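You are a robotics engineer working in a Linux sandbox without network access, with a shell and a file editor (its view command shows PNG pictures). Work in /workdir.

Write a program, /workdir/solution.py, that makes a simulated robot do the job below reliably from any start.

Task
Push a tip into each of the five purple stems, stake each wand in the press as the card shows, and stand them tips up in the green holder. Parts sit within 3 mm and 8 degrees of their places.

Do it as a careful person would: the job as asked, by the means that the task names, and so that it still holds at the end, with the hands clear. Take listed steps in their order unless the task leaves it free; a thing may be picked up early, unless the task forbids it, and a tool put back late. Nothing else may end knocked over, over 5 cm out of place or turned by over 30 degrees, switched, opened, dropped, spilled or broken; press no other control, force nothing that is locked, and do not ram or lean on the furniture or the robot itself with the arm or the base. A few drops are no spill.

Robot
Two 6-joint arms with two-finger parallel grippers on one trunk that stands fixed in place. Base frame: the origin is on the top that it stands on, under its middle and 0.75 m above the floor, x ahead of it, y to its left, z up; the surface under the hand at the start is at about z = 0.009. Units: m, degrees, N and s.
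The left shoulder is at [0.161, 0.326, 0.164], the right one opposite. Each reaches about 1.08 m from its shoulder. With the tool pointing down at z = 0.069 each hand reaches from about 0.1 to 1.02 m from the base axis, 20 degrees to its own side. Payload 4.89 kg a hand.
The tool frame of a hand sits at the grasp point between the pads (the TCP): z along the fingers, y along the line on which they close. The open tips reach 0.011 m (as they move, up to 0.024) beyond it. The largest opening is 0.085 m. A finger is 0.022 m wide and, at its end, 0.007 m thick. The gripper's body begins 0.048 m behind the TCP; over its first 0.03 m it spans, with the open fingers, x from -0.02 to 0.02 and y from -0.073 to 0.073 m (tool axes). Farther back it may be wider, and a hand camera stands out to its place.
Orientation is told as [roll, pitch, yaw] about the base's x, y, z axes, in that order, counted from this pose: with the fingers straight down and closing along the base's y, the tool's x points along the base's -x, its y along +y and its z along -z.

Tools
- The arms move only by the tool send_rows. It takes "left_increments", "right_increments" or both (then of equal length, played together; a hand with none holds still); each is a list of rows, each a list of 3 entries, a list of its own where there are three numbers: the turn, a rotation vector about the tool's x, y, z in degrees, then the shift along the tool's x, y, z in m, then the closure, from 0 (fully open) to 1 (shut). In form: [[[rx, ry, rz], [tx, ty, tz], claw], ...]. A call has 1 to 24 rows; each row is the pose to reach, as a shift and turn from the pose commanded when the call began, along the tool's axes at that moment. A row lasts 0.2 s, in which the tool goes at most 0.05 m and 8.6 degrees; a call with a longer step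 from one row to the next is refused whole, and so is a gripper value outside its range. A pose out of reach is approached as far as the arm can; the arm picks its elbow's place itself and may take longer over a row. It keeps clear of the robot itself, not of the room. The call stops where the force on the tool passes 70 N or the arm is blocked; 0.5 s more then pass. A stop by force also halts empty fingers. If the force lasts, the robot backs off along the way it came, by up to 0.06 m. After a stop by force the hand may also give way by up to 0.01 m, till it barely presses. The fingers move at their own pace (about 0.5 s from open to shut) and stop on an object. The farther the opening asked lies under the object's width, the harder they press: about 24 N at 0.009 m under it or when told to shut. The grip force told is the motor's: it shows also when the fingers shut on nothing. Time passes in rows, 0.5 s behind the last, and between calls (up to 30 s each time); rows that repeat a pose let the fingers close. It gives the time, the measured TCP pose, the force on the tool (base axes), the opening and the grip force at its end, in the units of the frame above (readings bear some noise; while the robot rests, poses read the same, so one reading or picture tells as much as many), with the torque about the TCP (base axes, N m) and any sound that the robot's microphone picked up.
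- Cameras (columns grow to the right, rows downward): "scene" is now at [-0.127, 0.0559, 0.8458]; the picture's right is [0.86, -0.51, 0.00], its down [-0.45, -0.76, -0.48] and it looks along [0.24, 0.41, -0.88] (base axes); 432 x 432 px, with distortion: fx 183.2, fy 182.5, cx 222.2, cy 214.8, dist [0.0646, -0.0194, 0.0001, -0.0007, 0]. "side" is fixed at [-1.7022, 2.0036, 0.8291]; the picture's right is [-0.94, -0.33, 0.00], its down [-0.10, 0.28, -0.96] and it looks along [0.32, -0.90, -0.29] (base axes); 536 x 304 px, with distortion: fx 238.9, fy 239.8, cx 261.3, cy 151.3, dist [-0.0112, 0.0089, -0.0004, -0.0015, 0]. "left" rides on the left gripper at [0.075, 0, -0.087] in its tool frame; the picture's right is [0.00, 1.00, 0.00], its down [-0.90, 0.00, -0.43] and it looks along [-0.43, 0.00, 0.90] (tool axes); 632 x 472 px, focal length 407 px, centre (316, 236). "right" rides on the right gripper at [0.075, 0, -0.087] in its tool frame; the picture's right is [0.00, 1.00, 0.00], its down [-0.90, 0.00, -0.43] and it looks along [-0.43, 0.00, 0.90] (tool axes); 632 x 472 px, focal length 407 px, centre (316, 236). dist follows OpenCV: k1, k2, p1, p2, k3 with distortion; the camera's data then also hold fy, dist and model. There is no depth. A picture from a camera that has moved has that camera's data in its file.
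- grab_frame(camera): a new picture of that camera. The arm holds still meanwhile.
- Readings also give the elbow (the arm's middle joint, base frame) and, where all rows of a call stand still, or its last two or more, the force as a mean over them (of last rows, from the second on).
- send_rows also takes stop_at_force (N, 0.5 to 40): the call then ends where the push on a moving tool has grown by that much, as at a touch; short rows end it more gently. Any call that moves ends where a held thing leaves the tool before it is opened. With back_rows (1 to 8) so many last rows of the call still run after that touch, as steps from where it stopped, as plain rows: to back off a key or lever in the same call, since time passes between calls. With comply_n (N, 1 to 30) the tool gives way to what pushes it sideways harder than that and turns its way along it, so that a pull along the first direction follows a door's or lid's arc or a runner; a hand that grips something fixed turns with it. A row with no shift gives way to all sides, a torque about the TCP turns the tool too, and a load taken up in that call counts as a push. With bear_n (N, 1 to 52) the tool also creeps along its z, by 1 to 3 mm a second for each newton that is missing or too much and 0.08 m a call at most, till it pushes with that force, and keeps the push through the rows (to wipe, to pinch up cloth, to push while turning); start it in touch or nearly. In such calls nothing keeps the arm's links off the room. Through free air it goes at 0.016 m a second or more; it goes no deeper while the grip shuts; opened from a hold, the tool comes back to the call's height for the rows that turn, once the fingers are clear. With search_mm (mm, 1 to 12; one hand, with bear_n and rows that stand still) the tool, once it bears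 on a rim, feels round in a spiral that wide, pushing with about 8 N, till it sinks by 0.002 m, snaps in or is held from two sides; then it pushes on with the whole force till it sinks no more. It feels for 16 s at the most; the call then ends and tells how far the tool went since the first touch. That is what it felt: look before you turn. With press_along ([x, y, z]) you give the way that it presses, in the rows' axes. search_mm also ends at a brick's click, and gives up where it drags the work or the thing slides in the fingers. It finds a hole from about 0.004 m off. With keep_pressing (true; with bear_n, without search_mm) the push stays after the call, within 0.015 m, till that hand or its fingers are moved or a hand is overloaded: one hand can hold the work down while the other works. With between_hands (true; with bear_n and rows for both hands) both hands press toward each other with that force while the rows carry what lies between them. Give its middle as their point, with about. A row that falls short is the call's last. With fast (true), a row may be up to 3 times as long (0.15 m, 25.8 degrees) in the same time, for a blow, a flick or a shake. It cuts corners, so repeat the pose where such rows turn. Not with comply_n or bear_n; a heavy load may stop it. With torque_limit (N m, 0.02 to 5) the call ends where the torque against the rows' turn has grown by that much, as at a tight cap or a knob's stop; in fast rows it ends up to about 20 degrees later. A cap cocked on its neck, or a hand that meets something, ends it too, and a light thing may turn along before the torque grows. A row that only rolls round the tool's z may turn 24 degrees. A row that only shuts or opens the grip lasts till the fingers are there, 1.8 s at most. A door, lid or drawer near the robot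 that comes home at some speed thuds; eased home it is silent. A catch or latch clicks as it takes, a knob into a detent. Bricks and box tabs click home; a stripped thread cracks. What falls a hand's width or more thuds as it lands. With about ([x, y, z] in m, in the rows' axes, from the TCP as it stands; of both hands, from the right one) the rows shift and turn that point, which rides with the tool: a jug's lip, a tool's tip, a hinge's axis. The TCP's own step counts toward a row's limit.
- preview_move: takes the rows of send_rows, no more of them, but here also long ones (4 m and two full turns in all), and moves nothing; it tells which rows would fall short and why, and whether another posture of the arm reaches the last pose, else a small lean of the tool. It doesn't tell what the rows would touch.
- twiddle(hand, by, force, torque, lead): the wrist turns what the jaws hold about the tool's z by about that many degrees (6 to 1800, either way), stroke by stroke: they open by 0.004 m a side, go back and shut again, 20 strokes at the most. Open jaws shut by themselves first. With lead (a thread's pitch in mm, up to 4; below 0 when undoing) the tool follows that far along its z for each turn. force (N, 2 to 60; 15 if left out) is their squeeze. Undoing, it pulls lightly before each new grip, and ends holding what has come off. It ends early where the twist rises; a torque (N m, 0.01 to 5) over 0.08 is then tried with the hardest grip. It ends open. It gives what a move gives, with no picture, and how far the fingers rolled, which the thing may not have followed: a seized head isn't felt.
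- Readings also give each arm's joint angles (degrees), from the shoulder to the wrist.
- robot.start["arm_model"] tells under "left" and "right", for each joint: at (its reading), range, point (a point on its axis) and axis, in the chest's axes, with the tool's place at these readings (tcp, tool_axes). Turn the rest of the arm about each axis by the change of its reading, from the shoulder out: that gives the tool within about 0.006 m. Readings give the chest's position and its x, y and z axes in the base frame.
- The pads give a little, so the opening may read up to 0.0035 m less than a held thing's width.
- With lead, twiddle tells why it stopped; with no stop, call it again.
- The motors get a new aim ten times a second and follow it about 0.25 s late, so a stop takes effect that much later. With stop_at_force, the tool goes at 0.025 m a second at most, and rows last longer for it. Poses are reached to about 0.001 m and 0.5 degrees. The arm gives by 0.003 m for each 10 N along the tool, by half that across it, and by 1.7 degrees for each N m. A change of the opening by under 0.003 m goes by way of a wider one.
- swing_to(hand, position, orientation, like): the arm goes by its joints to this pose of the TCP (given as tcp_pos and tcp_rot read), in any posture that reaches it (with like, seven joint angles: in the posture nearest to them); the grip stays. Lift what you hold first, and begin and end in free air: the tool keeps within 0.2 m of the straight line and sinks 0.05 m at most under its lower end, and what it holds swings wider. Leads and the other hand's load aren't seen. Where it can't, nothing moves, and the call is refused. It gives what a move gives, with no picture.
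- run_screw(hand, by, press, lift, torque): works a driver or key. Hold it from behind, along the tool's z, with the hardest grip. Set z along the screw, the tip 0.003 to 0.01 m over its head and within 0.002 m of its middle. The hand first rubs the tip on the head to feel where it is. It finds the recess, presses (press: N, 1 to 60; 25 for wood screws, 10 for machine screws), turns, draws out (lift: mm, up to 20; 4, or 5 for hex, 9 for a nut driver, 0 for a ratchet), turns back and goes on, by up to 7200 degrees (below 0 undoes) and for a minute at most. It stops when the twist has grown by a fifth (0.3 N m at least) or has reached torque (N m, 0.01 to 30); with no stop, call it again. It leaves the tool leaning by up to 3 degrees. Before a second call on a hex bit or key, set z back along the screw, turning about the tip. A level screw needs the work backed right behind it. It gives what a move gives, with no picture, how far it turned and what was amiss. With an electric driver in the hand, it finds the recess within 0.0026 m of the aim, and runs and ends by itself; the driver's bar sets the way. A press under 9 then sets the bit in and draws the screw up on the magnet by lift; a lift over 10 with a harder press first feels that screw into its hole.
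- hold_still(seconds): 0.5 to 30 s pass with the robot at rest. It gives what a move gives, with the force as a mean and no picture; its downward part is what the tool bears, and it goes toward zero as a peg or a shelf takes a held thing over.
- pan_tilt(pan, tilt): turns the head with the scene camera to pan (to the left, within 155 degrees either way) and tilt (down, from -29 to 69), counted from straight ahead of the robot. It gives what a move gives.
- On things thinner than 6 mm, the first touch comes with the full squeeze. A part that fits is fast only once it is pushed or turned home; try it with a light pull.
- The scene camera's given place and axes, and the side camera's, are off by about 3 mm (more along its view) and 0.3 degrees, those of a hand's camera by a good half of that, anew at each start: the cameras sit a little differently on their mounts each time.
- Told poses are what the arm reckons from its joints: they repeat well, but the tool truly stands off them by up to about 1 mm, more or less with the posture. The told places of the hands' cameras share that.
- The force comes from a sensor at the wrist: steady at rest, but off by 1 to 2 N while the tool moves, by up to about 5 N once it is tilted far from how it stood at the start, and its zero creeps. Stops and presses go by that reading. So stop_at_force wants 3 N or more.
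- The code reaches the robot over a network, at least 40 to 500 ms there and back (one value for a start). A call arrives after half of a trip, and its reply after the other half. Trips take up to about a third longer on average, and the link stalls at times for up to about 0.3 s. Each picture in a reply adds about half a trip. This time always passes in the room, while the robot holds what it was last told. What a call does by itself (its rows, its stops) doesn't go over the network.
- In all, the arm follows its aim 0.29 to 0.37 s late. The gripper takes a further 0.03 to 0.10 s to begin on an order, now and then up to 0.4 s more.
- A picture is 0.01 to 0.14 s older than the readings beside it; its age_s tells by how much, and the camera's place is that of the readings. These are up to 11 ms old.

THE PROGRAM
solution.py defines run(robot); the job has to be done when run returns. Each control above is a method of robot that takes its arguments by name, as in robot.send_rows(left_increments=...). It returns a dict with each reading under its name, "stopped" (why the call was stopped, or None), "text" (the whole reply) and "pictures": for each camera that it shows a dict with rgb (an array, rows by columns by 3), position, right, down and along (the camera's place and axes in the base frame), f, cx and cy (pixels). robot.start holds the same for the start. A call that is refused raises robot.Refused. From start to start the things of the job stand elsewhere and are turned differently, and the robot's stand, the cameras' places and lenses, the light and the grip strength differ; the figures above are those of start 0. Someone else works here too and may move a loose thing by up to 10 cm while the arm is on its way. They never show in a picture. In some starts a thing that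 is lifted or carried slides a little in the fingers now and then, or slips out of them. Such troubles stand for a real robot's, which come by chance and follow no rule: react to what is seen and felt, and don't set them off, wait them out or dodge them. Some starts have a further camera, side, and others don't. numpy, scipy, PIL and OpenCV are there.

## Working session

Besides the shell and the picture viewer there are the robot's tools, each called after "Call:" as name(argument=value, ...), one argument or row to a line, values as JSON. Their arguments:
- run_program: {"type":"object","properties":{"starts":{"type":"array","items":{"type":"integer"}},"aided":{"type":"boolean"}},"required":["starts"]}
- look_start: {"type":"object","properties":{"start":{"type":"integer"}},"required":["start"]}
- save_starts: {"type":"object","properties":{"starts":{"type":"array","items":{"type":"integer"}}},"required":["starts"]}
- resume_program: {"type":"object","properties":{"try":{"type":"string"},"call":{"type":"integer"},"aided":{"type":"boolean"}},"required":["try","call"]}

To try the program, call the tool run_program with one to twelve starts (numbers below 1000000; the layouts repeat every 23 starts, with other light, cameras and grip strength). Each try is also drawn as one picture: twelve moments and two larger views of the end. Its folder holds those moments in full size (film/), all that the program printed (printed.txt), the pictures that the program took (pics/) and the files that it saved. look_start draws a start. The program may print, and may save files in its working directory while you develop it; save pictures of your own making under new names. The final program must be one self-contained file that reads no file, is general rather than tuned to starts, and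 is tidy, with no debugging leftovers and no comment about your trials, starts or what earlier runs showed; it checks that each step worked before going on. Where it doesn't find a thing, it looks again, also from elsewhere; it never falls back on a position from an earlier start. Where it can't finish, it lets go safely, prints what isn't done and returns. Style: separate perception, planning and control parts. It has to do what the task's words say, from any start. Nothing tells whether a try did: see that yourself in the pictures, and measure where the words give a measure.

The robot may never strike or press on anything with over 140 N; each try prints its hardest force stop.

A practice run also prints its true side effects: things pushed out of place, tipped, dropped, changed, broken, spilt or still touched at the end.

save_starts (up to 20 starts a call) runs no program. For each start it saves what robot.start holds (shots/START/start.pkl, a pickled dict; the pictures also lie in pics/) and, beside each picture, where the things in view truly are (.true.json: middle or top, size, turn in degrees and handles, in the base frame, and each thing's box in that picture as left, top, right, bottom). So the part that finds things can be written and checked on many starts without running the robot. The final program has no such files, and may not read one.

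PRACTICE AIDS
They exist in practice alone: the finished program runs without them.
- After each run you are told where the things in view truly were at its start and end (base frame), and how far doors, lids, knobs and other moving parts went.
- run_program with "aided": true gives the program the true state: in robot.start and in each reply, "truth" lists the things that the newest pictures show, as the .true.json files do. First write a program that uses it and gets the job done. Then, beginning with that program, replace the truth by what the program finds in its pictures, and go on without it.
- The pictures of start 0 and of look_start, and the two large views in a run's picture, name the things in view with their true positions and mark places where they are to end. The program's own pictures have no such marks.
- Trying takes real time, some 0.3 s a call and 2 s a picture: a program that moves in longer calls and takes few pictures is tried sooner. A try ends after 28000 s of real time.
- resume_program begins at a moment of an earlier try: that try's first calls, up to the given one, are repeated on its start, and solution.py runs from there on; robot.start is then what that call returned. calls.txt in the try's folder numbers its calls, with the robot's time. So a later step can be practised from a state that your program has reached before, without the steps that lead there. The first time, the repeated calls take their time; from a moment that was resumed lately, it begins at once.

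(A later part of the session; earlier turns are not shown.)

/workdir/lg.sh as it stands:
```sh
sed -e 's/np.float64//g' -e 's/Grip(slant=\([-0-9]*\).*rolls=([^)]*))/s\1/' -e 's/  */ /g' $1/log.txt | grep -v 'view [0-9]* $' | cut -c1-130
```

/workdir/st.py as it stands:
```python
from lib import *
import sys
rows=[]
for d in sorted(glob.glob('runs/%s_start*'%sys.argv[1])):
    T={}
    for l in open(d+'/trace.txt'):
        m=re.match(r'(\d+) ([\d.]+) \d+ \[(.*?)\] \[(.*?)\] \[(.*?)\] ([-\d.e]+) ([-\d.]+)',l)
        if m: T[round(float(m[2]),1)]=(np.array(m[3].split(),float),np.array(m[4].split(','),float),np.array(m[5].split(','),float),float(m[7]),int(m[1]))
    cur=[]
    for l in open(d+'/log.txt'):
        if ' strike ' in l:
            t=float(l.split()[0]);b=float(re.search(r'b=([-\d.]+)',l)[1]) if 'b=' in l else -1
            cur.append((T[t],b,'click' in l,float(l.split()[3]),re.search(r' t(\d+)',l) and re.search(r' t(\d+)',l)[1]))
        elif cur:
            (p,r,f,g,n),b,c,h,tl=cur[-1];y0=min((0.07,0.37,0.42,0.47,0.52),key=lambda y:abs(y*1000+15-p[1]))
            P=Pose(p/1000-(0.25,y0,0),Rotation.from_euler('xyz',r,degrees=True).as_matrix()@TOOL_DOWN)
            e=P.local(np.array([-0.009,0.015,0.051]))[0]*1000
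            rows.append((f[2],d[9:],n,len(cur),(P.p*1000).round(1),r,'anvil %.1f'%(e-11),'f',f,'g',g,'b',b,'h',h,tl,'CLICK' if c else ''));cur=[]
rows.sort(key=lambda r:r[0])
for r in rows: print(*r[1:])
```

Call:
run_program(
  starts=[17,18,19,20,21,22,26,28,30,31,32,25],
  aided=true,
)

```text
start 17: the program ran to its end; ended at 702 s after 370 calls; force stops 0; side effects: none; picture: runs/047_start17/film.png
truly, at the start (base frame, m): purple stem middle [0.461, 0.613, 0.027], turned -146.0 degrees; purple stem middle [0.451, 0.784, 0.027], turned -153.0 degrees; purple stem middle [0.152, 0.652, 0.009], turned 88.0 degrees; purple stem middle [0.289, 0.566, 0.027], turned -168.0 degrees; doe foot tip middle [0.31, 0.725, 0.028], turned 90.0 degrees; doe foot tip middle [0.352, 0.725, 0.028], turned 90.0 degrees; doe foot tip middle [0.394, 0.725, 0.028], turned 90.0 degrees; batch press air lever middle [0.486, 0.17, 0.044], turned to 0.0 degrees (shut 90.0, open 0.0); staking card middle [0.602, 0.59, 0.12], turned -90.0 degrees; second light switch rocker middle [0.686, 0.637, 0.443], turned to 7.0 degrees (shut -7.0, open 7.0); light switch rocker middle [0.686, 0.664, 0.443], turned to 7.0 degrees (shut -7.0, open 7.0)
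truly, at the end (base frame, m): purple stem middle [0.268, 0.085, 0.038], turned 168.0 degrees; purple stem middle [0.311, 0.085, 0.038], turned 143.0 degrees; purple stem middle [0.393, 0.085, 0.038], turned 155.0 degrees; purple stem middle [0.352, 0.085, 0.038], turned 40.0 degrees; purple stem middle [0.227, 0.085, 0.038], turned -122.0 degrees; doe foot tip middle [0.393, 0.085, 0.073], turned -109.0 degrees; doe foot tip middle [0.352, 0.085, 0.073], turned -80.0 degrees; doe foot tip middle [0.311, 0.085, 0.073], turned 4.0 degrees; doe foot tip middle [0.268, 0.085, 0.073], turned 35.0 degrees; doe foot tip middle [0.227, 0.085, 0.073], turned -34.0 degrees; batch press air lever middle [0.486, 0.17, 0.044], turned to 0.0 degrees (shut 90.0, open 0.0); batch press trigger middle [0.213, 0.373, 0.035], slid to -0.0 (shut 0.0, open 0.003)
truly, parts that move: batch press air lever turns from 90 (shut) to 0 (open) degrees: 0 at the start, 0 to 0 on the way, 0 at the end; second light switch rocker turns from -7 (shut) to 7 (open) degrees: 7 at the start, 7 to 7 on the way, 7 at the end; light switch rocker turns from -7 (shut) to 7 (open) degrees: 7 at the start, 7 to 7 on the way, 7 at the end; right staking pin slides from 0 (shut) to 6 (open) mm: -0 at the start, -0 to 4.8 on the way, -0 at the end; batch press trigger slides from 0 (shut) to 3 (open) mm: -0 at the start, -0 to 2.4 on the way, -0 at the end; left staking pin slides from 0 (shut) to 6 (open) mm: -0 at the start, -0 to 5.5 on the way, -0 at the end
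All five wands are staked and stand in the green holder.

start 18: the program ran to its end; ended at 742 s after 381 calls; force stops 0; side effects: none; picture: runs/047_start18/film.png
truly, at the start (base frame, m): purple stem middle [0.47, 0.663, 0.027], turned -73.0 degrees; doe foot tip middle [0.268, 0.775, 0.028], turned 90.0 degrees; doe foot tip middle [0.31, 0.775, 0.028], turned 90.0 degrees; doe foot tip middle [0.352, 0.775, 0.028], turned 90.0 degrees; doe foot tip middle [0.394, 0.775, 0.028], turned 90.0 degrees; batch press air lever middle [0.486, 0.22, 0.044], turned to 0.0 degrees (shut 90.0, open 0.0); light switch rocker middle [0.686, 0.714, 0.443], turned to 7.0 degrees (shut -7.0, open 7.0); second light switch rocker middle [0.686, 0.687, 0.443], turned to 7.0 degrees (shut -7.0, open 7.0); staking card middle [0.594, 0.645, 0.12], turned -90.0 degrees
truly, at the end (base frame, m): purple stem middle [0.268, 0.136, 0.038], turned -107.0 degrees; purple stem middle [0.352, 0.135, 0.038], turned -158.0 degrees; purple stem middle [0.31, 0.135, 0.038], turned 178.0 degrees; purple stem middle [0.394, 0.135, 0.038], turned 124.0 degrees; purple stem middle [0.226, 0.136, 0.038], turned -52.0 degrees; doe foot tip middle [0.394, 0.135, 0.073], turned 60.0 degrees; doe foot tip middle [0.352, 0.135, 0.073], turned -31.0 degrees; doe foot tip middle [0.31, 0.135, 0.073], turned -17.0 degrees; doe foot tip middle [0.268, 0.136, 0.073], turned -4.0 degrees; doe foot tip middle [0.226, 0.136, 0.073], turned -36.0 degrees; batch press air lever middle [0.486, 0.22, 0.044], turned to 0.0 degrees (shut 90.0, open 0.0); batch press trigger middle [0.213, 0.423, 0.035], slid to -0.0 (shut 0.0, open 0.003)
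truly, parts that move: batch press air lever turns from 90 (shut) to 0 (open) degrees: 0 at the start, 0 to 0 on the way, 0 at the end; light switch rocker turns from -7 (shut) to 7 (open) degrees: 7 at the start, 7 to 7 on the way, 7 at the end; second light switch rocker turns from -7 (shut) to 7 (open) degrees: 7 at the start, 7 to 7 on the way, 7 at the end; right staking pin slides from 0 (shut) to 6 (open) mm: -0 at the start, -0 to 4.9 on the way, -0 at the end; batch press trigger slides from 0 (shut) to 3 (open) mm: -0 at the start, -0 to 2.2 on the way, -0 at the end; left staking pin slides from 0 (shut) to 6 (open) mm: -0 at the start, -0 to 5.4 on the way, -0 at the end
All five wands are staked and stand in the green holder.

start 19: the program ran to its end; ended at 928 s after 467 calls; force stops 0; side effects: none; picture: runs/047_start19/film.png
truly, at the start (base frame, m): purple stem middle [0.437, 0.777, 0.027], turned -58.0 degrees; purple stem middle [0.461, 0.866, 0.027], turned 161.0 degrees; purple stem middle [0.29, 0.696, 0.027], turned 46.0 degrees; purple stem middle [0.317, 0.861, 0.027], turned -152.0 degrees; doe foot tip middle [0.394, 0.825, 0.028], turned 90.0 degrees; staking card middle [0.599, 0.684, 0.12], turned -91.0 degrees; batch press air lever middle [0.486, 0.27, 0.044], turned to 0.0 degrees (shut 90.0, open 0.0); second light switch rocker middle [0.686, 0.736, 0.443], turned to 7.0 degrees (shut -7.0, open 7.0); light switch rocker middle [0.686, 0.764, 0.443], turned to 7.0 degrees (shut -7.0, open 7.0)
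truly, at the end (base frame, m): purple stem middle [0.309, 0.185, 0.038], turned -115.0 degrees; purple stem middle [0.352, 0.185, 0.038], turned 41.0 degrees; purple stem middle [0.268, 0.185, 0.038], turned 103.0 degrees; purple stem middle [0.394, 0.185, 0.038], turned 53.0 degrees; purple stem middle [0.225, 0.185, 0.038], turned 88.0 degrees; doe foot tip middle [0.394, 0.185, 0.073], turned 83.0 degrees; doe foot tip middle [0.352, 0.185, 0.073], turned -44.0 degrees; doe foot tip middle [0.309, 0.185, 0.073], turned 20.0 degrees; doe foot tip middle [0.268, 0.185, 0.073], turned 14.0 degrees; doe foot tip middle [0.225, 0.185, 0.073], turned -15.0 degrees; batch press air lever middle [0.486, 0.27, 0.044], turned to 0.0 degrees (shut 90.0, open 0.0); batch press trigger middle [0.213, 0.473, 0.035], slid to -0.0 (shut 0.0, open 0.003)
truly, parts that move: batch press air lever turns from 90 (shut) to 0 (open) degrees: 0 at the start, 0 to 0 on the way, 0 at the end; second light switch rocker turns from -7 (shut) to 7 (open) degrees: 7 at the start, 7 to 7 on the way, 7 at the end; light switch rocker turns from -7 (shut) to 7 (open) degrees: 7 at the start, 7 to 7 on the way, 7 at the end; batch press trigger slides from 0 (shut) to 3 (open) mm: -0 at the start, -0 to 2.5 on the way, -0 at the end; right staking pin slides from 0 (shut) to 6 (open) mm: -0 at the start, -0 to 5.1 on the way, -0 at the end; left staking pin slides from 0 (shut) to 6 (open) mm: -0 at the start, -0 to 5.1 on the way, -0 at the end
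All five wands are staked and stand in the green holder.

start 20: the program ran to its end; ended at 944 s after 469 calls; force stops 0; side effects: none; picture: runs/047_start20/film.png
truly, at the start (base frame, m): purple stem middle [0.46, 0.784, 0.009], turned 13.0 degrees; purple stem middle [0.364, 0.7, 0.027], turned 118.0 degrees; purple stem middle [0.481, 0.831, 0.027], turned -73.0 degrees; purple stem middle [0.226, 0.875, 0.027], turned -171.0 degrees; purple stem middle [0.177, 0.878, 0.009], turned -163.0 degrees; doe foot tip middle [0.226, 0.825, 0.028], turned 90.0 degrees; doe foot tip middle [0.268, 0.825, 0.028], turned 90.0 degrees; doe foot tip middle [0.31, 0.825, 0.028], turned 90.0 degrees; doe foot tip middle [0.352, 0.825, 0.028], turned 90.0 degrees; doe foot tip middle [0.394, 0.825, 0.028], turned 90.0 degrees; batch press air lever middle [0.486, 0.27, 0.044], turned to 0.0 degrees (shut 90.0, open 0.0)
truly, at the end (base frame, m): purple stem middle [0.352, 0.185, 0.038], turned 148.0 degrees; purple stem middle [0.311, 0.186, 0.038], turned 30.0 degrees; purple stem middle [0.269, 0.186, 0.038], turned -151.0 degrees; purple stem middle [0.227, 0.185, 0.038], turned 50.0 degrees; purple stem middle [0.394, 0.185, 0.038], turned -16.0 degrees; doe foot tip middle [0.394, 0.185, 0.073], turned 93.0 degrees; doe foot tip middle [0.352, 0.185, 0.073], turned -47.0 degrees; doe foot tip middle [0.311, 0.186, 0.073], turned -13.0 degrees; doe foot tip middle [0.269, 0.186, 0.073], turned 0.0 degrees; doe foot tip middle [0.227, 0.185, 0.073], turned -17.0 degrees; batch press air lever middle [0.486, 0.27, 0.044], turned to 0.0 degrees (shut 90.0, open 0.0); batch press trigger middle [0.213, 0.473, 0.035], slid to -0.0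 (shut 0.0, open 0.003)
truly, parts that move: batch press air lever turns from 90 (shut) to 0 (open) degrees: 0 at the start, 0 to 0 on the way, 0 at the end; light switch rocker turns from -7 (shut) to 7 (open) degrees: 7 at the start, 7 to 7 on the way, 7 at the end; second light switch rocker turns from -7 (shut) to 7 (open) degrees: 7 at the start, 7 to 7 on the way, 7 at the end; right staking pin slides from 0 (shut) to 6 (open) mm: -0 at the start, -0 to 4.8 on the way, -0 at the end; batch press trigger slides from 0 (shut) to 3 (open) mm: -0 at the start, -0 to 2.3 on the way, -0 at the end; left staking pin slides from 0 (shut) to 6 (open) mm: -0 at the start, -0 to 5 on the way, -0 at the end
Setback: a stem isn't where it should be.
All five wands are staked and stand in the green holder.

start 21: the program ran to its end; ended at 1062 s after 536 calls; force stops 0; side effects: none; picture: runs/047_start21/film.png
truly, at the start (base frame, m): purple stem middle [0.271, 0.658, 0.027], turned -32.0 degrees; purple stem middle [0.269, 0.827, 0.027], turned -2.0 degrees; purple stem middle [0.448, 0.803, 0.027], turned -83.0 degrees; purple stem middle [0.191, 0.732, 0.027], turned -20.0 degrees; doe foot tip middle [0.226, 0.775, 0.028], turned 90.0 degrees; doe foot tip middle [0.268, 0.775, 0.028], turned 90.0 degrees; doe foot tip middle [0.31, 0.775, 0.028], turned 90.0 degrees; batch press air lever middle [0.486, 0.22, 0.044], turned to 0.0 degrees (shut 90.0, open 0.0)
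truly, at the end (base frame, m): purple stem middle [0.394, 0.135, 0.038], turned -16.0 degrees; purple stem middle [0.268, 0.135, 0.038], turned -109.0 degrees; purple stem middle [0.353, 0.135, 0.038], turned -48.0 degrees; purple stem middle [0.227, 0.135, 0.038], turned -122.0 degrees; purple stem middle [0.311, 0.135, 0.038], turned -107.0 degrees; doe foot tip middle [0.394, 0.135, 0.073], turned 92.0 degrees; doe foot tip middle [0.353, 0.135, 0.073], turned 116.0 degrees; doe foot tip middle [0.311, 0.135, 0.073], turned 19.0 degrees; doe foot tip middle [0.268, 0.135, 0.073], turned 0.0 degrees; doe foot tip middle [0.227, 0.135, 0.073], turned 143.0 degrees; batch press air lever middle [0.486, 0.22, 0.044], turned to 0.0 degrees (shut 90.0, open 0.0); batch press trigger middle [0.213, 0.423, 0.035], slid to -0.0 (shut 0.0, open 0.003)
truly, parts that move: batch press air lever turns from 90 (shut) to 0 (open) degrees: 0 at the start, 0 to 0 on the way, 0 at the end; light switch rocker turns from -7 (shut) to 7 (open) degrees: 7 at the start, 7 to 7 on the way, 7 at the end; second light switch rocker turns from -7 (shut) to 7 (open) degrees: 7 at the start, 7 to 7 on the way, 7 at the end; right staking pin slides from 0 (shut) to 6 (open) mm: -0 at the start, -0 to 4.8 on the way, -0 at the end; left staking pin slides from 0 (shut) to 6 (open) mm: -0 at the start, -0 to 5.5 on the way, -0 at the end; batch press trigger slides from 0 (shut) to 3 (open) mm: -0 at the start, -0 to 2 on the way, -0 at the end
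Setback: the part slipped out of the fingers.
Setback: the part slipped out of the fingers.
Setback: the part has slid in the fingers.
All five wands are staked and stand in the green holder.

start 22: the program ran to its end; ended at 1166 s after 559 calls; force stops 0; side effects: none; picture: runs/047_start22/film.png
truly, at the start (base frame, m): purple stem middle [0.466, 0.762, 0.027], turned -21.0 degrees; purple stem middle [0.468, 0.696, 0.027], turned -148.0 degrees; batch press air lever middle [0.486, 0.27, 0.044], turned to 0.0 degrees (shut 90.0, open 0.0); staking card middle [0.601, 0.687, 0.12], turned -91.0 degrees; second light switch rocker middle [0.686, 0.736, 0.443], turned to 7.0 degrees (shut -7.0, open 7.0); light switch rocker middle [0.686, 0.764, 0.443], turned to 7.0 degrees (shut -7.0, open 7.0)
truly, at the end (base frame, m): purple stem middle [0.352, 0.185, 0.038], turned -123.0 degrees; purple stem middle [0.225, 0.185, 0.038], turned -128.0 degrees; purple stem middle [0.268, 0.185, 0.038], turned 55.0 degrees; purple stem middle [0.31, 0.185, 0.038], turned 157.0 degrees; purple stem middle [0.394, 0.185, 0.038], turned 38.0 degrees; doe foot tip middle [0.394, 0.185, 0.073], turned 89.0 degrees; doe foot tip middle [0.352, 0.185, 0.073], turned -44.0 degrees; doe foot tip middle [0.225, 0.185, 0.073], turned -11.0 degrees; doe foot tip middle [0.31, 0.185, 0.073], turned 22.0 degrees; doe foot tip middle [0.268, 0.185, 0.073], turned 14.0 degrees; batch press air lever middle [0.486, 0.27, 0.044], turned to 0.0 degrees (shut 90.0, open 0.0); batch press trigger middle [0.213, 0.473, 0.035], slid to -0.0 (shut 0.0, open 0.003)
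truly, parts that move: batch press air lever turns from 90 (shut) to 0 (open) degrees: 0 at the start, 0 to 0 on the way, 0 at the end; second light switch rocker turns from -7 (shut) to 7 (open) degrees: 7 at the start, 7 to 7 on the way, 7 at the end; light switch rocker turns from -7 (shut) to 7 (open) degrees: 7 at the start, 7 to 7 on the way, 7 at the end; right staking pin slides from 0 (shut) to 6 (open) mm: -0 at the start, -0 to 5 on the way, -0 at the end; batch press trigger slides from 0 (shut) to 3 (open) mm: -0 at the start, -0 to 2.6 on the way, -0 at the end; left staking pin slides from 0 (shut) to 6 (open) mm: -0 at the start, -0 to 5.2 on the way, -0 at the end
Setback: the part has slid in the fingers.
Setback: the part slipped out of the fingers.
Setback: the part has slid in the fingers.
Setback: the part has slid in the fingers.
Setback: the part has slid in the fingers.
All five wands are staked and stand in the green holder.

start 26: the program ran to its end; ended at 753 s after 394 calls; force stops 0; side effects: none; picture: runs/047_start26/film.png
truly, at the start (base frame, m): purple stem middle [0.442, 0.735, 0.027], turned 20.0 degrees; doe foot tip middle [0.268, 0.775, 0.028], turned 90.0 degrees; doe foot tip middle [0.31, 0.775, 0.028], turned 90.0 degrees; doe foot tip middle [0.352, 0.775, 0.028], turned 90.0 degrees; doe foot tip middle [0.394, 0.775, 0.028], turned 90.0 degrees; left staking pin middle [0.25, 0.489, 0.046], slid to -0.0 (shut 0.0, open 0.006); batch press trigger middle [0.213, 0.423, 0.035], slid to -0.0 (shut 0.0, open 0.003); right staking pin middle [0.25, 0.356, 0.046], slid to -0.0 (shut 0.0, open 0.006); batch press air lever middle [0.486, 0.22, 0.044], turned to 0.0 degrees (shut 90.0,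 open 0.0); staking card middle [0.579, 0.635, 0.12], turned -93.0 degrees; second light switch rocker middle [0.686, 0.687, 0.443], turned to 7.0 degrees (shut -7.0, open 7.0); light switch rocker middle [0.686, 0.714, 0.443], turned to 7.0 degrees (shut -7.0, open 7.0)
truly, at the end (base frame, m): purple stem middle [0.268, 0.134, 0.038], turned 33.0 degrees; purple stem middle [0.395, 0.135, 0.038], turned 24.0 degrees; purple stem middle [0.31, 0.136, 0.038], turned -161.0 degrees; purple stem middle [0.352, 0.135, 0.038], turned 98.0 degrees; purple stem middle [0.227, 0.135, 0.038], turned 128.0 degrees; doe foot tip middle [0.394, 0.135, 0.073], turned 64.0 degrees; doe foot tip middle [0.352, 0.135, 0.073], turned -29.0 degrees; doe foot tip middle [0.31, 0.136, 0.073], turned 20.0 degrees; doe foot tip middle [0.268, 0.134, 0.073], turned 4.0 degrees; doe foot tip middle [0.227, 0.135, 0.073], turned -18.0 degrees; batch press air lever middle [0.486, 0.22, 0.044], turned to 0.0 degrees (shut 90.0, open 0.0); batch press trigger middle [0.213, 0.423, 0.035], slid to -0.0 (shut 0.0, open 0.003)
truly, parts that move: left staking pin slides from 0 (shut) to 6 (open) mm: -0 at the start, -0 to 4.9 on the way, -0 at the end; batch press trigger slides from 0 (shut) to 3 (open) mm: -0 at the start, -0 to 2 on the way, -0 at the end; right staking pin slides from 0 (shut) to 6 (open) mm: -0 at the start, -0 to 5 on the way, -0 at the end; batch press air lever turns from 90 (shut) to 0 (open) degrees: 0 at the start, 0 to 0 on the way, 0 at the end; second light switch rocker turns from -7 (shut) to 7 (open) degrees: 7 at the start, 7 to 7 on the way, 7 at the end; light switch rocker turns from -7 (shut) to 7 (open) degrees: 7 at the start, 7 to 7 on the way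, 7 at the end
All five wands are staked and stand in the green holder.

start 28: the program ran to its end; ended at 2150 s after 923 calls; force stops 0; side effects: none; picture: runs/047_start28/film.png
truly, at the start (base frame, m): purple stem middle [0.443, 0.454, 0.027], turned 11.0 degrees; purple stem middle [0.225, 0.316, 0.027], turned 94.0 degrees; purple stem middle [0.484, 0.321, 0.027], turned -90.0 degrees; purple stem middle [0.331, 0.258, 0.027], turned -59.0 degrees; purple stem middle [0.444, 0.32, 0.027], turned 72.0 degrees; batch press trigger middle [0.213, 0.073, 0.035], slid to -0.0 (shut 0.0, open 0.003); batch press air lever middle [0.486, -0.13, 0.044], turned to 0.0 degrees (shut 90.0, open 0.0); staking card middle [0.594, 0.295, 0.12], turned -90.0 degrees; second light switch rocker middle [0.686, 0.337, 0.443], turned to 7.0 degrees (shut -7.0, open 7.0)
truly, at the end (base frame, m): purple stem middle [0.394, -0.215, 0.038], turned 140.0 degrees; purple stem middle [0.31, -0.215, 0.038], turned 90.0 degrees; purple stem middle [0.267, -0.215, 0.038], turned -133.0 degrees; purple stem middle [0.351, -0.215, 0.038], turned -129.0 degrees; purple stem middle [0.227, -0.215, 0.038], turned 21.0 degrees; doe foot tip middle [0.394, -0.215, 0.073], turned 168.0 degrees; doe foot tip middle [0.351, -0.215, 0.074], turned 67.0 degrees; doe foot tip middle [0.31, -0.215, 0.073], turned 57.0 degrees; doe foot tip middle [0.267, -0.215, 0.073], turned 16.0 degrees; doe foot tip middle [0.227, -0.215, 0.073], turned 28.0 degrees; batch press air lever middle [0.486, -0.13, 0.044], turned to 0.0 degrees (shut 90.0, open 0.0); batch press trigger middle [0.213, 0.073, 0.035], slid to -0.0 (shut 0.0, open 0.003)
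truly, parts that move: batch press trigger slides from 0 (shut) to 3 (open) mm: -0 at the start, -0 to 3 on the way, -0 at the end; batch press air lever turns from 90 (shut) to 0 (open) degrees: 0 at the start, 0 to 0 on the way, 0 at the end; second light switch rocker turns from -7 (shut) to 7 (open) degrees: 7 at the start, 7 to 7 on the way, 7 at the end; light switch rocker turns from -7 (shut) to 7 (open) degrees: 7 at the start, 7 to 7 on the way, 7 at the end; right staking pin slides from 0 (shut) to 6 (open) mm: -0 at the start, -0 to 5.4 on the way, -0 at the end; left staking pin slides from 0 (shut) to 6 (open) mm: -0 at the start, -0 to 4.8 on the way, -0 at the end
Setback: the part slipped out of the fingers.
Setback: the part slipped out of the fingers.
Setback: the part slipped out of the fingers.
Setback: the part slipped out of the fingers.
Setback: the fingers didn't get the part.
Setback: the part has slid in the fingers.
Setback: the part slipped out of the fingers.
Setback: the part slipped out of the fingers.
All five wands are staked and stand in the green holder.

start 30: the program ran to its end; ended at 762 s after 371 calls; force stops 0; side effects: none; picture: runs/047_start30/film.png
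truly, at the start (base frame, m): purple stem middle [0.341, 0.767, 0.027], turned 75.0 degrees; purple stem middle [0.369, 0.625, 0.027], turned 92.0 degrees; purple stem middle [0.447, 0.626, 0.027], turned 137.0 degrees; purple stem middle [0.387, 0.582, 0.027], turned 159.0 degrees; doe foot tip middle [0.226, 0.725, 0.028], turned 90.0 degrees; doe foot tip middle [0.268, 0.725, 0.028], turned 90.0 degrees; doe foot tip middle [0.31, 0.725, 0.028], turned 90.0 degrees; doe foot tip middle [0.352, 0.725, 0.028], turned 90.0 degrees; batch press air lever middle [0.486, 0.17, 0.044], turned to 0.0 degrees (shut 90.0, open 0.0)
truly, at the end (base frame, m): purple stem middle [0.31, 0.085, 0.038], turned -5.0 degrees; purple stem middle [0.394, 0.085, 0.038], turned 132.0 degrees; purple stem middle [0.227, 0.085, 0.038], turned -20.0 degrees; purple stem middle [0.353, 0.085, 0.038], turned 0.0 degrees; purple stem middle [0.269, 0.085, 0.038], turned 104.0 degrees; doe foot tip middle [0.394, 0.085, 0.073], turned -72.0 degrees; doe foot tip middle [0.353, 0.085, 0.073], turned -77.0 degrees; doe foot tip middle [0.31, 0.085, 0.073], turned 8.0 degrees; doe foot tip middle [0.268, 0.085, 0.073], turned 22.0 degrees; doe foot tip middle [0.227, 0.085, 0.073], turned -21.0 degrees; batch press air lever middle [0.486, 0.17, 0.044], turned to 0.0 degrees (shut 90.0, open 0.0); batch press trigger middle [0.213, 0.373, 0.035], slid to -0.0 (shut 0.0, open 0.003)
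truly, parts that move: batch press air lever turns from 90 (shut) to 0 (open) degrees: 0 at the start, 0 to 0 on the way, 0 at the end; batch press trigger slides from 0 (shut) to 3 (open) mm: -0 at the start, -0 to 2.1 on the way, -0 at the end; second light switch rocker turns from -7 (shut) to 7 (open) degrees: 7 at the start, 7 to 7 on the way, 7 at the end; light switch rocker turns from -7 (shut) to 7 (open) degrees: 7 at the start, 7 to 7 on the way, 7 at the end; right staking pin slides from 0 (shut) to 6 (open) mm: -0 at the start, -0 to 5.1 on the way, -0 at the end; left staking pin slides from 0 (shut) to 6 (open) mm: -0 at the start, -0 to 5.4 on the way, -0 at the end
All five wands are staked and stand in the green holder.

start 31: the program ran to its end; ended at 972 s after 456 calls; force stops 0; side effects: none; picture: runs/047_start31/film.png
truly, at the start (base frame, m): purple stem middle [0.198, 0.873, 0.027], turned 96.0 degrees; purple stem middle [0.151, 0.692, 0.027], turned -111.0 degrees; purple stem middle [0.157, 0.863, 0.027], turned 15.0 degrees; doe foot tip middle [0.226, 0.825, 0.028], turned 90.0 degrees; doe foot tip middle [0.268, 0.825, 0.028], turned 90.0 degrees; doe foot tip middle [0.31, 0.825, 0.028], turned 90.0 degrees; doe foot tip middle [0.352, 0.825, 0.028], turned 90.0 degrees; doe foot tip middle [0.394, 0.825, 0.028], turned 90.0 degrees; batch press air lever middle [0.486, 0.27, 0.044], turned to 0.0 degrees (shut 90.0, open 0.0)
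truly, at the end (base frame, m): purple stem middle [0.226, 0.185, 0.038], turned -18.0 degrees; purple stem middle [0.394, 0.185, 0.038], turned 132.0 degrees; purple stem middle [0.352, 0.185, 0.038], turned 99.0 degrees; purple stem middle [0.31, 0.185, 0.038], turned 127.0 degrees; purple stem middle [0.269, 0.185, 0.038], turned -94.0 degrees; doe foot tip middle [0.394, 0.185, 0.073], turned 60.0 degrees; doe foot tip middle [0.352, 0.185, 0.073], turned -45.0 degrees; doe foot tip middle [0.31, 0.185, 0.073], turned 20.0 degrees; doe foot tip middle [0.269, 0.185, 0.073], turned 10.0 degrees; doe foot tip middle [0.226, 0.185, 0.073], turned 6.0 degrees; batch press air lever middle [0.486, 0.27, 0.044], turned to 0.0 degrees (shut 90.0, open 0.0); batch press trigger middle [0.213, 0.473, 0.035], slid to -0.0 (shut 0.0, open 0.003)
truly, parts that move: batch press air lever turns from 90 (shut) to 0 (open) degrees: 0 at the start, 0 to 0 on the way, 0 at the end; batch press trigger slides from 0 (shut) to 3 (open) mm: -0 at the start, -0 to 2.3 on the way, -0 at the end; left staking pin slides from 0 (shut) to 6 (open) mm: -0 at the start, -0 to 5.2 on the way, -0 at the end; second light switch rocker turns from -7 (shut) to 7 (open) degrees: 7 at the start, 7 to 7 on the way, 7 at the end; light switch rocker turns from -7 (shut) to 7 (open) degrees: 7 at the start, 7 to 7 on the way, 7 at the end; right staking pin slides from 0 (shut) to 6 (open) mm: -0 at the start, -0 to 5.8 on the way, -0 at the end
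All five wands are staked and stand in the green holder.

start 32: the program ran to its end; ended at 903 s after 476 calls; force stops 0; side effects: none; picture: runs/047_start32/film.png
truly, at the start (base frame, m): purple stem middle [0.358, 0.639, 0.027], turned -144.0 degrees; purple stem middle [0.448, 0.78, 0.027], turned -158.0 degrees; doe foot tip middle [0.268, 0.775, 0.028], turned 90.0 degrees; doe foot tip middle [0.31, 0.775, 0.028], turned 90.0 degrees; doe foot tip middle [0.352, 0.775, 0.028], turned 90.0 degrees; doe foot tip middle [0.394, 0.775, 0.028], turned 90.0 degrees; staking card middle [0.606, 0.628, 0.12], turned -91.0 degrees; batch press air lever middle [0.486, 0.22, 0.044], turned to 0.0 degrees (shut 90.0, open 0.0); second light switch rocker middle [0.686, 0.687, 0.443], turned to 7.0 degrees (shut -7.0, open 7.0); light switch rocker middle [0.686, 0.714, 0.443], turned to 7.0 degrees (shut -7.0, open 7.0)
truly, at the end (base frame, m): purple stem middle [0.353, 0.134, 0.038], turned 114.0 degrees; purple stem middle [0.268, 0.135, 0.038], turned -99.0 degrees; purple stem middle [0.226, 0.135, 0.038], turned -56.0 degrees; purple stem middle [0.394, 0.135, 0.038], turned -157.0 degrees; purple stem middle [0.31, 0.136, 0.038], turned -36.0 degrees; doe foot tip middle [0.394, 0.135, 0.073], turned 62.0 degrees; doe foot tip middle [0.352, 0.134, 0.073], turned -25.0 degrees; doe foot tip middle [0.31, 0.136, 0.073], turned -5.0 degrees; doe foot tip middle [0.268, 0.135, 0.073], turned -37.0 degrees; doe foot tip middle [0.226, 0.135, 0.073], turned -18.0 degrees; batch press air lever middle [0.486, 0.22, 0.044], turned to 0.0 degrees (shut 90.0, open 0.0); batch press trigger middle [0.213, 0.423, 0.035], slid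 to -0.0 (shut 0.0, open 0.003)
truly, parts that move: batch press air lever turns from 90 (shut) to 0 (open) degrees: 0 at the start, 0 to 0 on the way, 0 at the end; second light switch rocker turns from -7 (shut) to 7 (open) degrees: 7 at the start, 7 to 7 on the way, 7 at the end; light switch rocker turns from -7 (shut) to 7 (open) degrees: 7 at the start, 7 to 7 on the way, 7 at the end; right staking pin slides from 0 (shut) to 6 (open) mm: -0 at the start, -0 to 4.9 on the way, -0 at the end; batch press trigger slides from 0 (shut) to 3 (open) mm: -0 at the start, -0 to 2.2 on the way, -0 at the end; left staking pin slides from 0 (shut) to 6 (open) mm: -0 at the start, -0 to 5.4 on the way, -0 at the end
Setback: the part slipped out of the fingers.
Setback: a stem isn't where it should be.
Setback: the part slipped out of the fingers.
Setback: the part slipped out of the fingers.
All five wands are staked and stand in the green holder.

start 25: the program ran to its end; ended at 1312 s after 567 calls; force stops 0; side effects: none; picture: runs/047_start25/film.png
truly, at the start (base frame, m): purple stem middle [0.154, 0.337, 0.009], turned 107.0 degrees; batch press air lever middle [0.486, -0.13, 0.044], turned to 0.0 degrees (shut 90.0, open 0.0); staking card middle [0.575, 0.294, 0.12], turned -90.0 degrees; batch press trigger middle [0.213, 0.073, 0.035], slid to -0.0 (shut 0.0, open 0.003); second light switch rocker middle [0.686, 0.337, 0.443], turned to 7.0 degrees (shut -7.0, open 7.0); light switch rocker middle [0.686, 0.364, 0.443], turned to 7.0 degrees (shut -7.0, open 7.0)
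truly, at the end (base frame, m): purple stem middle [0.226, -0.215, 0.038], turned 130.0 degrees; purple stem middle [0.268, -0.215, 0.038], turned 164.0 degrees; purple stem middle [0.31, -0.215, 0.038], turned 178.0 degrees; purple stem middle [0.394, -0.215, 0.038], turned 108.0 degrees; purple stem middle [0.352, -0.215, 0.038], turned -120.0 degrees; doe foot tip middle [0.394, -0.215, 0.073], turned 76.0 degrees; doe foot tip middle [0.352, -0.215, 0.073], turned -151.0 degrees; doe foot tip middle [0.31, -0.215, 0.073], turned 2.0 degrees; doe foot tip middle [0.268, -0.215, 0.073], turned -14.0 degrees; doe foot tip middle [0.226, -0.215, 0.073], turned 0.0 degrees; batch press air lever middle [0.486, -0.13, 0.044], turned to 0.0 degrees (shut 90.0, open 0.0); batch press trigger middle [0.213, 0.073, 0.035], slid to -0.0 (shut 0.0, open 0.003)
truly, parts that move: batch press air lever turns from 90 (shut) to 0 (open) degrees: 0 at the start, 0 to 0 on the way, 0 at the end; batch press trigger slides from 0 (shut) to 3 (open) mm: -0 at the start, -0 to 2.3 on the way, -0 at the end; second light switch rocker turns from -7 (shut) to 7 (open) degrees: 7 at the start, 7 to 7 on the way, 7 at the end; light switch rocker turns from -7 (shut) to 7 (open) degrees: 7 at the start, 7 to 7 on the way, 7 at the end; left staking pin slides from 0 (shut) to 6 (open) mm: -0 at the start, -0 to 5.1 on the way, -0 at the end; right staking pin slides from 0 (shut) to 6 (open) mm: -0 at the start, -0 to 5 on the way, -0 at the end
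Setback: the part slipped out of the fingers.
Setback: the part slipped out of the fingers.
Setback: the part slipped out of the fingers.
Setback: the part slipped out of the fingers.
All five wands are staked and stand in the green holder.
```

```bash
cd /workdir; cp -r src v/src_after_047; for s in 20 21 22 25 28 32; do echo == $s; ./lg.sh runs/047_start$s | grep -v "stem?\|tip?\|ends" | awk '/pick/{p=$0} /gap/{g=$0} /held [0-9]/{h=$0} /TRUE/{t=$0} /STOP/{st=substr($0,1,60)} /PRINT Setback/{print p; print "     " g; if(/slid/) print "     " t h; print "     " $0}'; done
```

```text
== 20
 43.9 pick [0.204 0.34 0.009] [ 0.21 -0.98 0. ] s-45@36-1 -> [-0.024 0.285 0.012] 0.85
     
      68.0 PRINT Setback: a stem isn't where it should be.
== 21
 116.4 pick [0.218 0.231 0.001] [0. 0. 1.] s0@36+0 -> [0.06 0.285 0.012] 0.09
      126.0 gap 0.0056 [ 0.05 -0.05 -0.01] 41.7
      127.9 PRINT Setback: the part slipped out of the fingers.
 434.3 pick [0.143 0.286 0.011] [0. 0. 1.] s70@21+7C -> [-0.053 0.015 0.054] 1.28
      447.4 gap 0.018 [ 0.06 -0.47 -0.18] 43.5
      452.8 PRINT Setback: the part slipped out of the fingers.
 805.1 pick [0.018 0.285 0.011] [0. 0. 1.] s70@21+7C -> [-0.053 0.015 0.054] 1.23
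      818.3 gap 0.0183 [ 0.08 0.5 -0.58] 43.8
      827.9 view 418 TRUE held off [1.1 0.5 3.5] tilt 95/92 SLIDE 827.9 held 2.5 1.01 [-2.2 -0.4 -2.9] 1.3
      827.9 PRINT Setback: the part has slid in the fingers.
== 22
 147.5 pick [-0.006 0.406 0. ] [0. 0. 1.] s0@36+0 -> [0.144 0.285 0.012] 0.06
      156.7 gap 0.0056 [-0.48 -0.12 0.56] 39.0
      164.1 view 80 TRUE held off [-0.2 -0.1 -6.6] tilt 0/0 SLIDE 164.1 held 2.23 0.58 [ 2.6 -0.1 2.5] 2.1
      164.1 PRINT Setback: the part has slid in the fingers.
 301.1 pick [0.06 0.355 0.014] [0. 0. 1.] s0@13+0 -> [0.06 0.286 0.059] 0.05
      310.5 gap 0.0048 [ 0.08 0.19 -0.43] 6.2
      315.5 PRINT Setback: the part slipped out of the fingers.
 510.8 pick [0.144 0.284 0.011] [0. 0. 1.] s70@21+7C -> [-0.053 0.015 0.054] 1.15
      520.7 gap 0.0179 [ 0.29 0.27 -0.65] 40.4
      529.8 view 253 TRUE held off [0. 0.1 2.7] tilt 93/92 SLIDE 529.8 held 2.41 0.57 [-2.7 0.1 -1.8] 1.8
      529.8 PRINT Setback: the part has slid in the fingers.
 643.0 pick [-0.051 0.014 0.046] [ 1. -0. 0.] s60@20+4C -> [-0.024 -0.285 0.012] 1.04
      651.1 gap 0.0184 [ 0.18 -0.63 0.06] 40.9
      663.1 view 317 TRUE held off [ 0.6 -0.5 0.5] tilt 3/0 663.1 held 1.72 0.77 [0.3 0.2 7.9] 14.9
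      663.1 PRINT Setback: the part has slid in the fingers.
 885.3 pick [-0.051 0.013 0.046] [1. 0.03 0. ] s60@20+4C -> [ 0.06 -0.285 0.012] 1.01
      893.4 gap 0.0184 [-0.28 -1.05 -0.14] 40.9
      905.1 view 434 TRUE held off [ 0.6 -0.3 0.2] tilt 3/0 905.1 held 1.88 0.76 [-1. 0.2 9.3] 14.2
      905.1 PRINT Setback: the part has slid in the fingers.
== 25
 223.1 pick [0.109 0.395 0.009] [0.03 1. 0. ] s-45@36-1 -> [0.018 0.285 0.012] 0.72
      235.0 gap 0.0056 [ 0.04 -0.22 0.07] 34.9
      239.8 PRINT Setback: the part slipped out of the fingers.
 360.3 pick [0.017 0.384 0. ] [0. 0. 1.] s15@36+1 -> [0.06 0.285 0.012] 0.42
      370.7 gap 0.0053 [0.07 0.27 0.02] 34.9
      375.1 PRINT Setback: the part slipped out of the fingers.
1077.4 pick [0.144 0.286 0.011] [0. 0. 1.] s70@21+7C -> [-0.053 0.015 0.054] 1.22
     1092.3 gap 0.0185 [ 0.18 0.43 -0.02] 36.8
     1098.8 PRINT Setback: the part slipped out of the fingers.
1177.6 pick [0.201 0.225 0.009] [-0.01 1. 0. ] s-55@36+0 -> [0.144 0.285 0.012] 0.94
     1189.6 gap 0.0056 [-0.15 0.76 -0.58] 34.7
     1198.5 PRINT Setback: the part slipped out of the fingers.
== 28
 578.2 pick [0.06 0.286 0.011] [0. 0. 1.] s70@21+7C -> [-0.053 0.015 0.054] 1.19
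      591.9 gap 0.0175 [ 0.07 0.43 -0.32] 39.8
      598.9 PRINT Setback: the part slipped out of the fingers.
 890.3 pick [0.018 0.286 0.011] [0. 0. 1.] s70@21+7C -> [-0.053 0.015 0.054] 1.2
      906.7 gap 0.0185 [-1.34 1.1 4.58] 39.3
      918.7 PRINT Setback: the part slipped out of the fingers.
1140.9 pick [-0.144 0.079 0.008] [-1. -0.09 0. ] s-45@36-1 -> [0.144 0.285 0.012] 1.22
     1163.6 gap 0.0053 [ 0.26 -2.85 -0.55] 37.7
     1206.1 PRINT Setback: the part slipped out of the fingers.
1347.1 pick [0.144 0.285 0.011] [0. 0. 1.] s70@21+7C -> [-0.053 0.015 0.054] 1.22
     1362.4 gap 0.018 [ 0.17 -0.06 0.28] 40.2
     1367.4 PRINT Setback: the part slipped out of the fingers.
1689.9 pick [-0.05 0.018 0.046] [ 1. -0.04 0. ] s50@14+0C -> [ 0.102 -0.285 0.016] 1.63
     1653.5 gap 0.018 [-1.05 0.6 0.58] 40.1
     1701.6 PRINT Setback: the fingers didn't get the part.
1766.0 pick [-0.024 0.285 0.011] [0. 0. 1.] s-15@36+1 -> [0.144 0.285 0.012] 0.74
     1786.6 gap 0.0055 [-1.09 -0.62 2.44] 38.2
     1792.7 view 779 TRUE held off [-0.2 0.6 -8.6] tilt 1/0 SLIDE1792.7 held 2.33 0.35 [ 3.3 -0.9 4.6] 2.5
     1792.7 PRINT Setback: the part has slid in the fingers.
1832.0 pick [-0.131 0.138 -0. ] [0. 0. 1.] s66@20+6C -> [-0.053 0.015 0.054] 2.14
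     1845.1 gap 0.0185 [ 0.66 -2.07 -0.36] 40.0
     1851.6 PRINT Setback: the part slipped out of the fingers.
1869.9 pick [-0.106 0.148 0.008] [0.82 0.57 0. ] s-90@3+2C -> [-0.145 0.08 0.01 ] 3.04
     1895.3 gap 0.018 [-0.14 0.48 0.38] 40.3
     1902.6 PRINT Setback: the part slipped out of the fingers.
== 32
 38.9 pick [-0.07 0.354 0.009] [-1. 0.02 0. ] s-45@36-1 -> [-0.024 0.285 0.012] 0.6
      57.8 gap 0.0056 [-0.34 -0.22 0.02] 34.5
      63.2 PRINT Setback: the part slipped out of the fingers.
 166.9 pick [-0.096 0.279 0.001] [0. 0. 1.] s0@36+0 -> [0.06 0.285 0.012] 0.09
      119.6 gap 0.0056 [ 0.07 0.98 -0.27] 33.7
      181.4 PRINT Setback: a stem isn't where it should be.
 202.2 pick [-0.092 0.268 0.009] [-0.65 0.76 0. ] s-45@36-1 -> [0.06 0.285 0.012] 0.73
      218.1 gap 0.0056 [-0.17 0.1 -0.26] 33.8
      221.1 PRINT Setback: the part slipped out of the fingers.
 413.7 pick [0.06 0.355 0.014] [0. 0. 1.] s0@13+0 -> [0.059 0.286 0.059] 0.06
      422.6 gap 0.0048 [ 0.08 -0.2 0.13] 5.2
      425.3 PRINT Setback: the part slipped out of the fingers.
```

```bash
cd /workdir && python3 st.py 047 > p1.txt; wc -l p1.txt; grep -vc CLICK p1.txt; head -3 p1.txt; tail -6 p1.txt; grep -v CLICK p1.txt
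```

```text
60 p1.txt
0
start28 895 1 [-17.8  16.4  63.7] [  -0.1  -22.8 -178.7] anvil 2.0 f [-4.4 -0.4  2.1] g 40.0 b 2.4 h 3.0 87 CLICK
start19 443 1 [-19.5  15.7  59.9] [  -0.3  -22.2 -179.7] anvil 2.1 f [-3.7  1.6  5.2] g 33.2 b 1.9 h -0.9 88 CLICK
start30 306 3 [-20.9  15.2  59.9] [  0.  -22.2 179.9] anvil 3.4 f [-6.3 -0.2  5.9] g 29.1 b 2.0 h -1.4 88 CLICK
start18 356 4 [-20.4  14.7  59. ] [  -0.1  -22.2 -179.8] anvil 2.6 f [-7.3  2.5 11.3] g 31.4 b 2.2 h -1.8 88 CLICK
start22 304 4 [-19.6  14.5  58.9] [ -0.1 -22.4 179.9] anvil 1.8 f [-8.5 -0.2 11.3] g 40.2 b 2.2 h -1.9 88 CLICK
start20 348 1 [-19.7  15.2  60.7] [  0.  -22.1 179.9] anvil 2.6 f [-4.9  0.6 11.4] g 44.9 b 2.1 h -0.1 88 CLICK
start22 372 4 [-20.3  15.   59.5] [  0.1 -22.1 179.9] anvil 2.7 f [-7.8 -1.  11.4] g 40.7 b 1.9 h -1.7 89 CLICK
start26 210 5 [-20.2  15.4  59.2] [  -0.1  -22.3 -179.8] anvil 2.5 f [-8.7  0.2 11.6] g 38.6 b 2.0 h -2.3 88 CLICK
start20 260 6 [-20.5  15.2  59. ] [ -0.1 -22.  179.9] anvil 2.7 f [-2.5 -1.  13.2] g 44.8 b 2.3 h -2.0 87 CLICK
```

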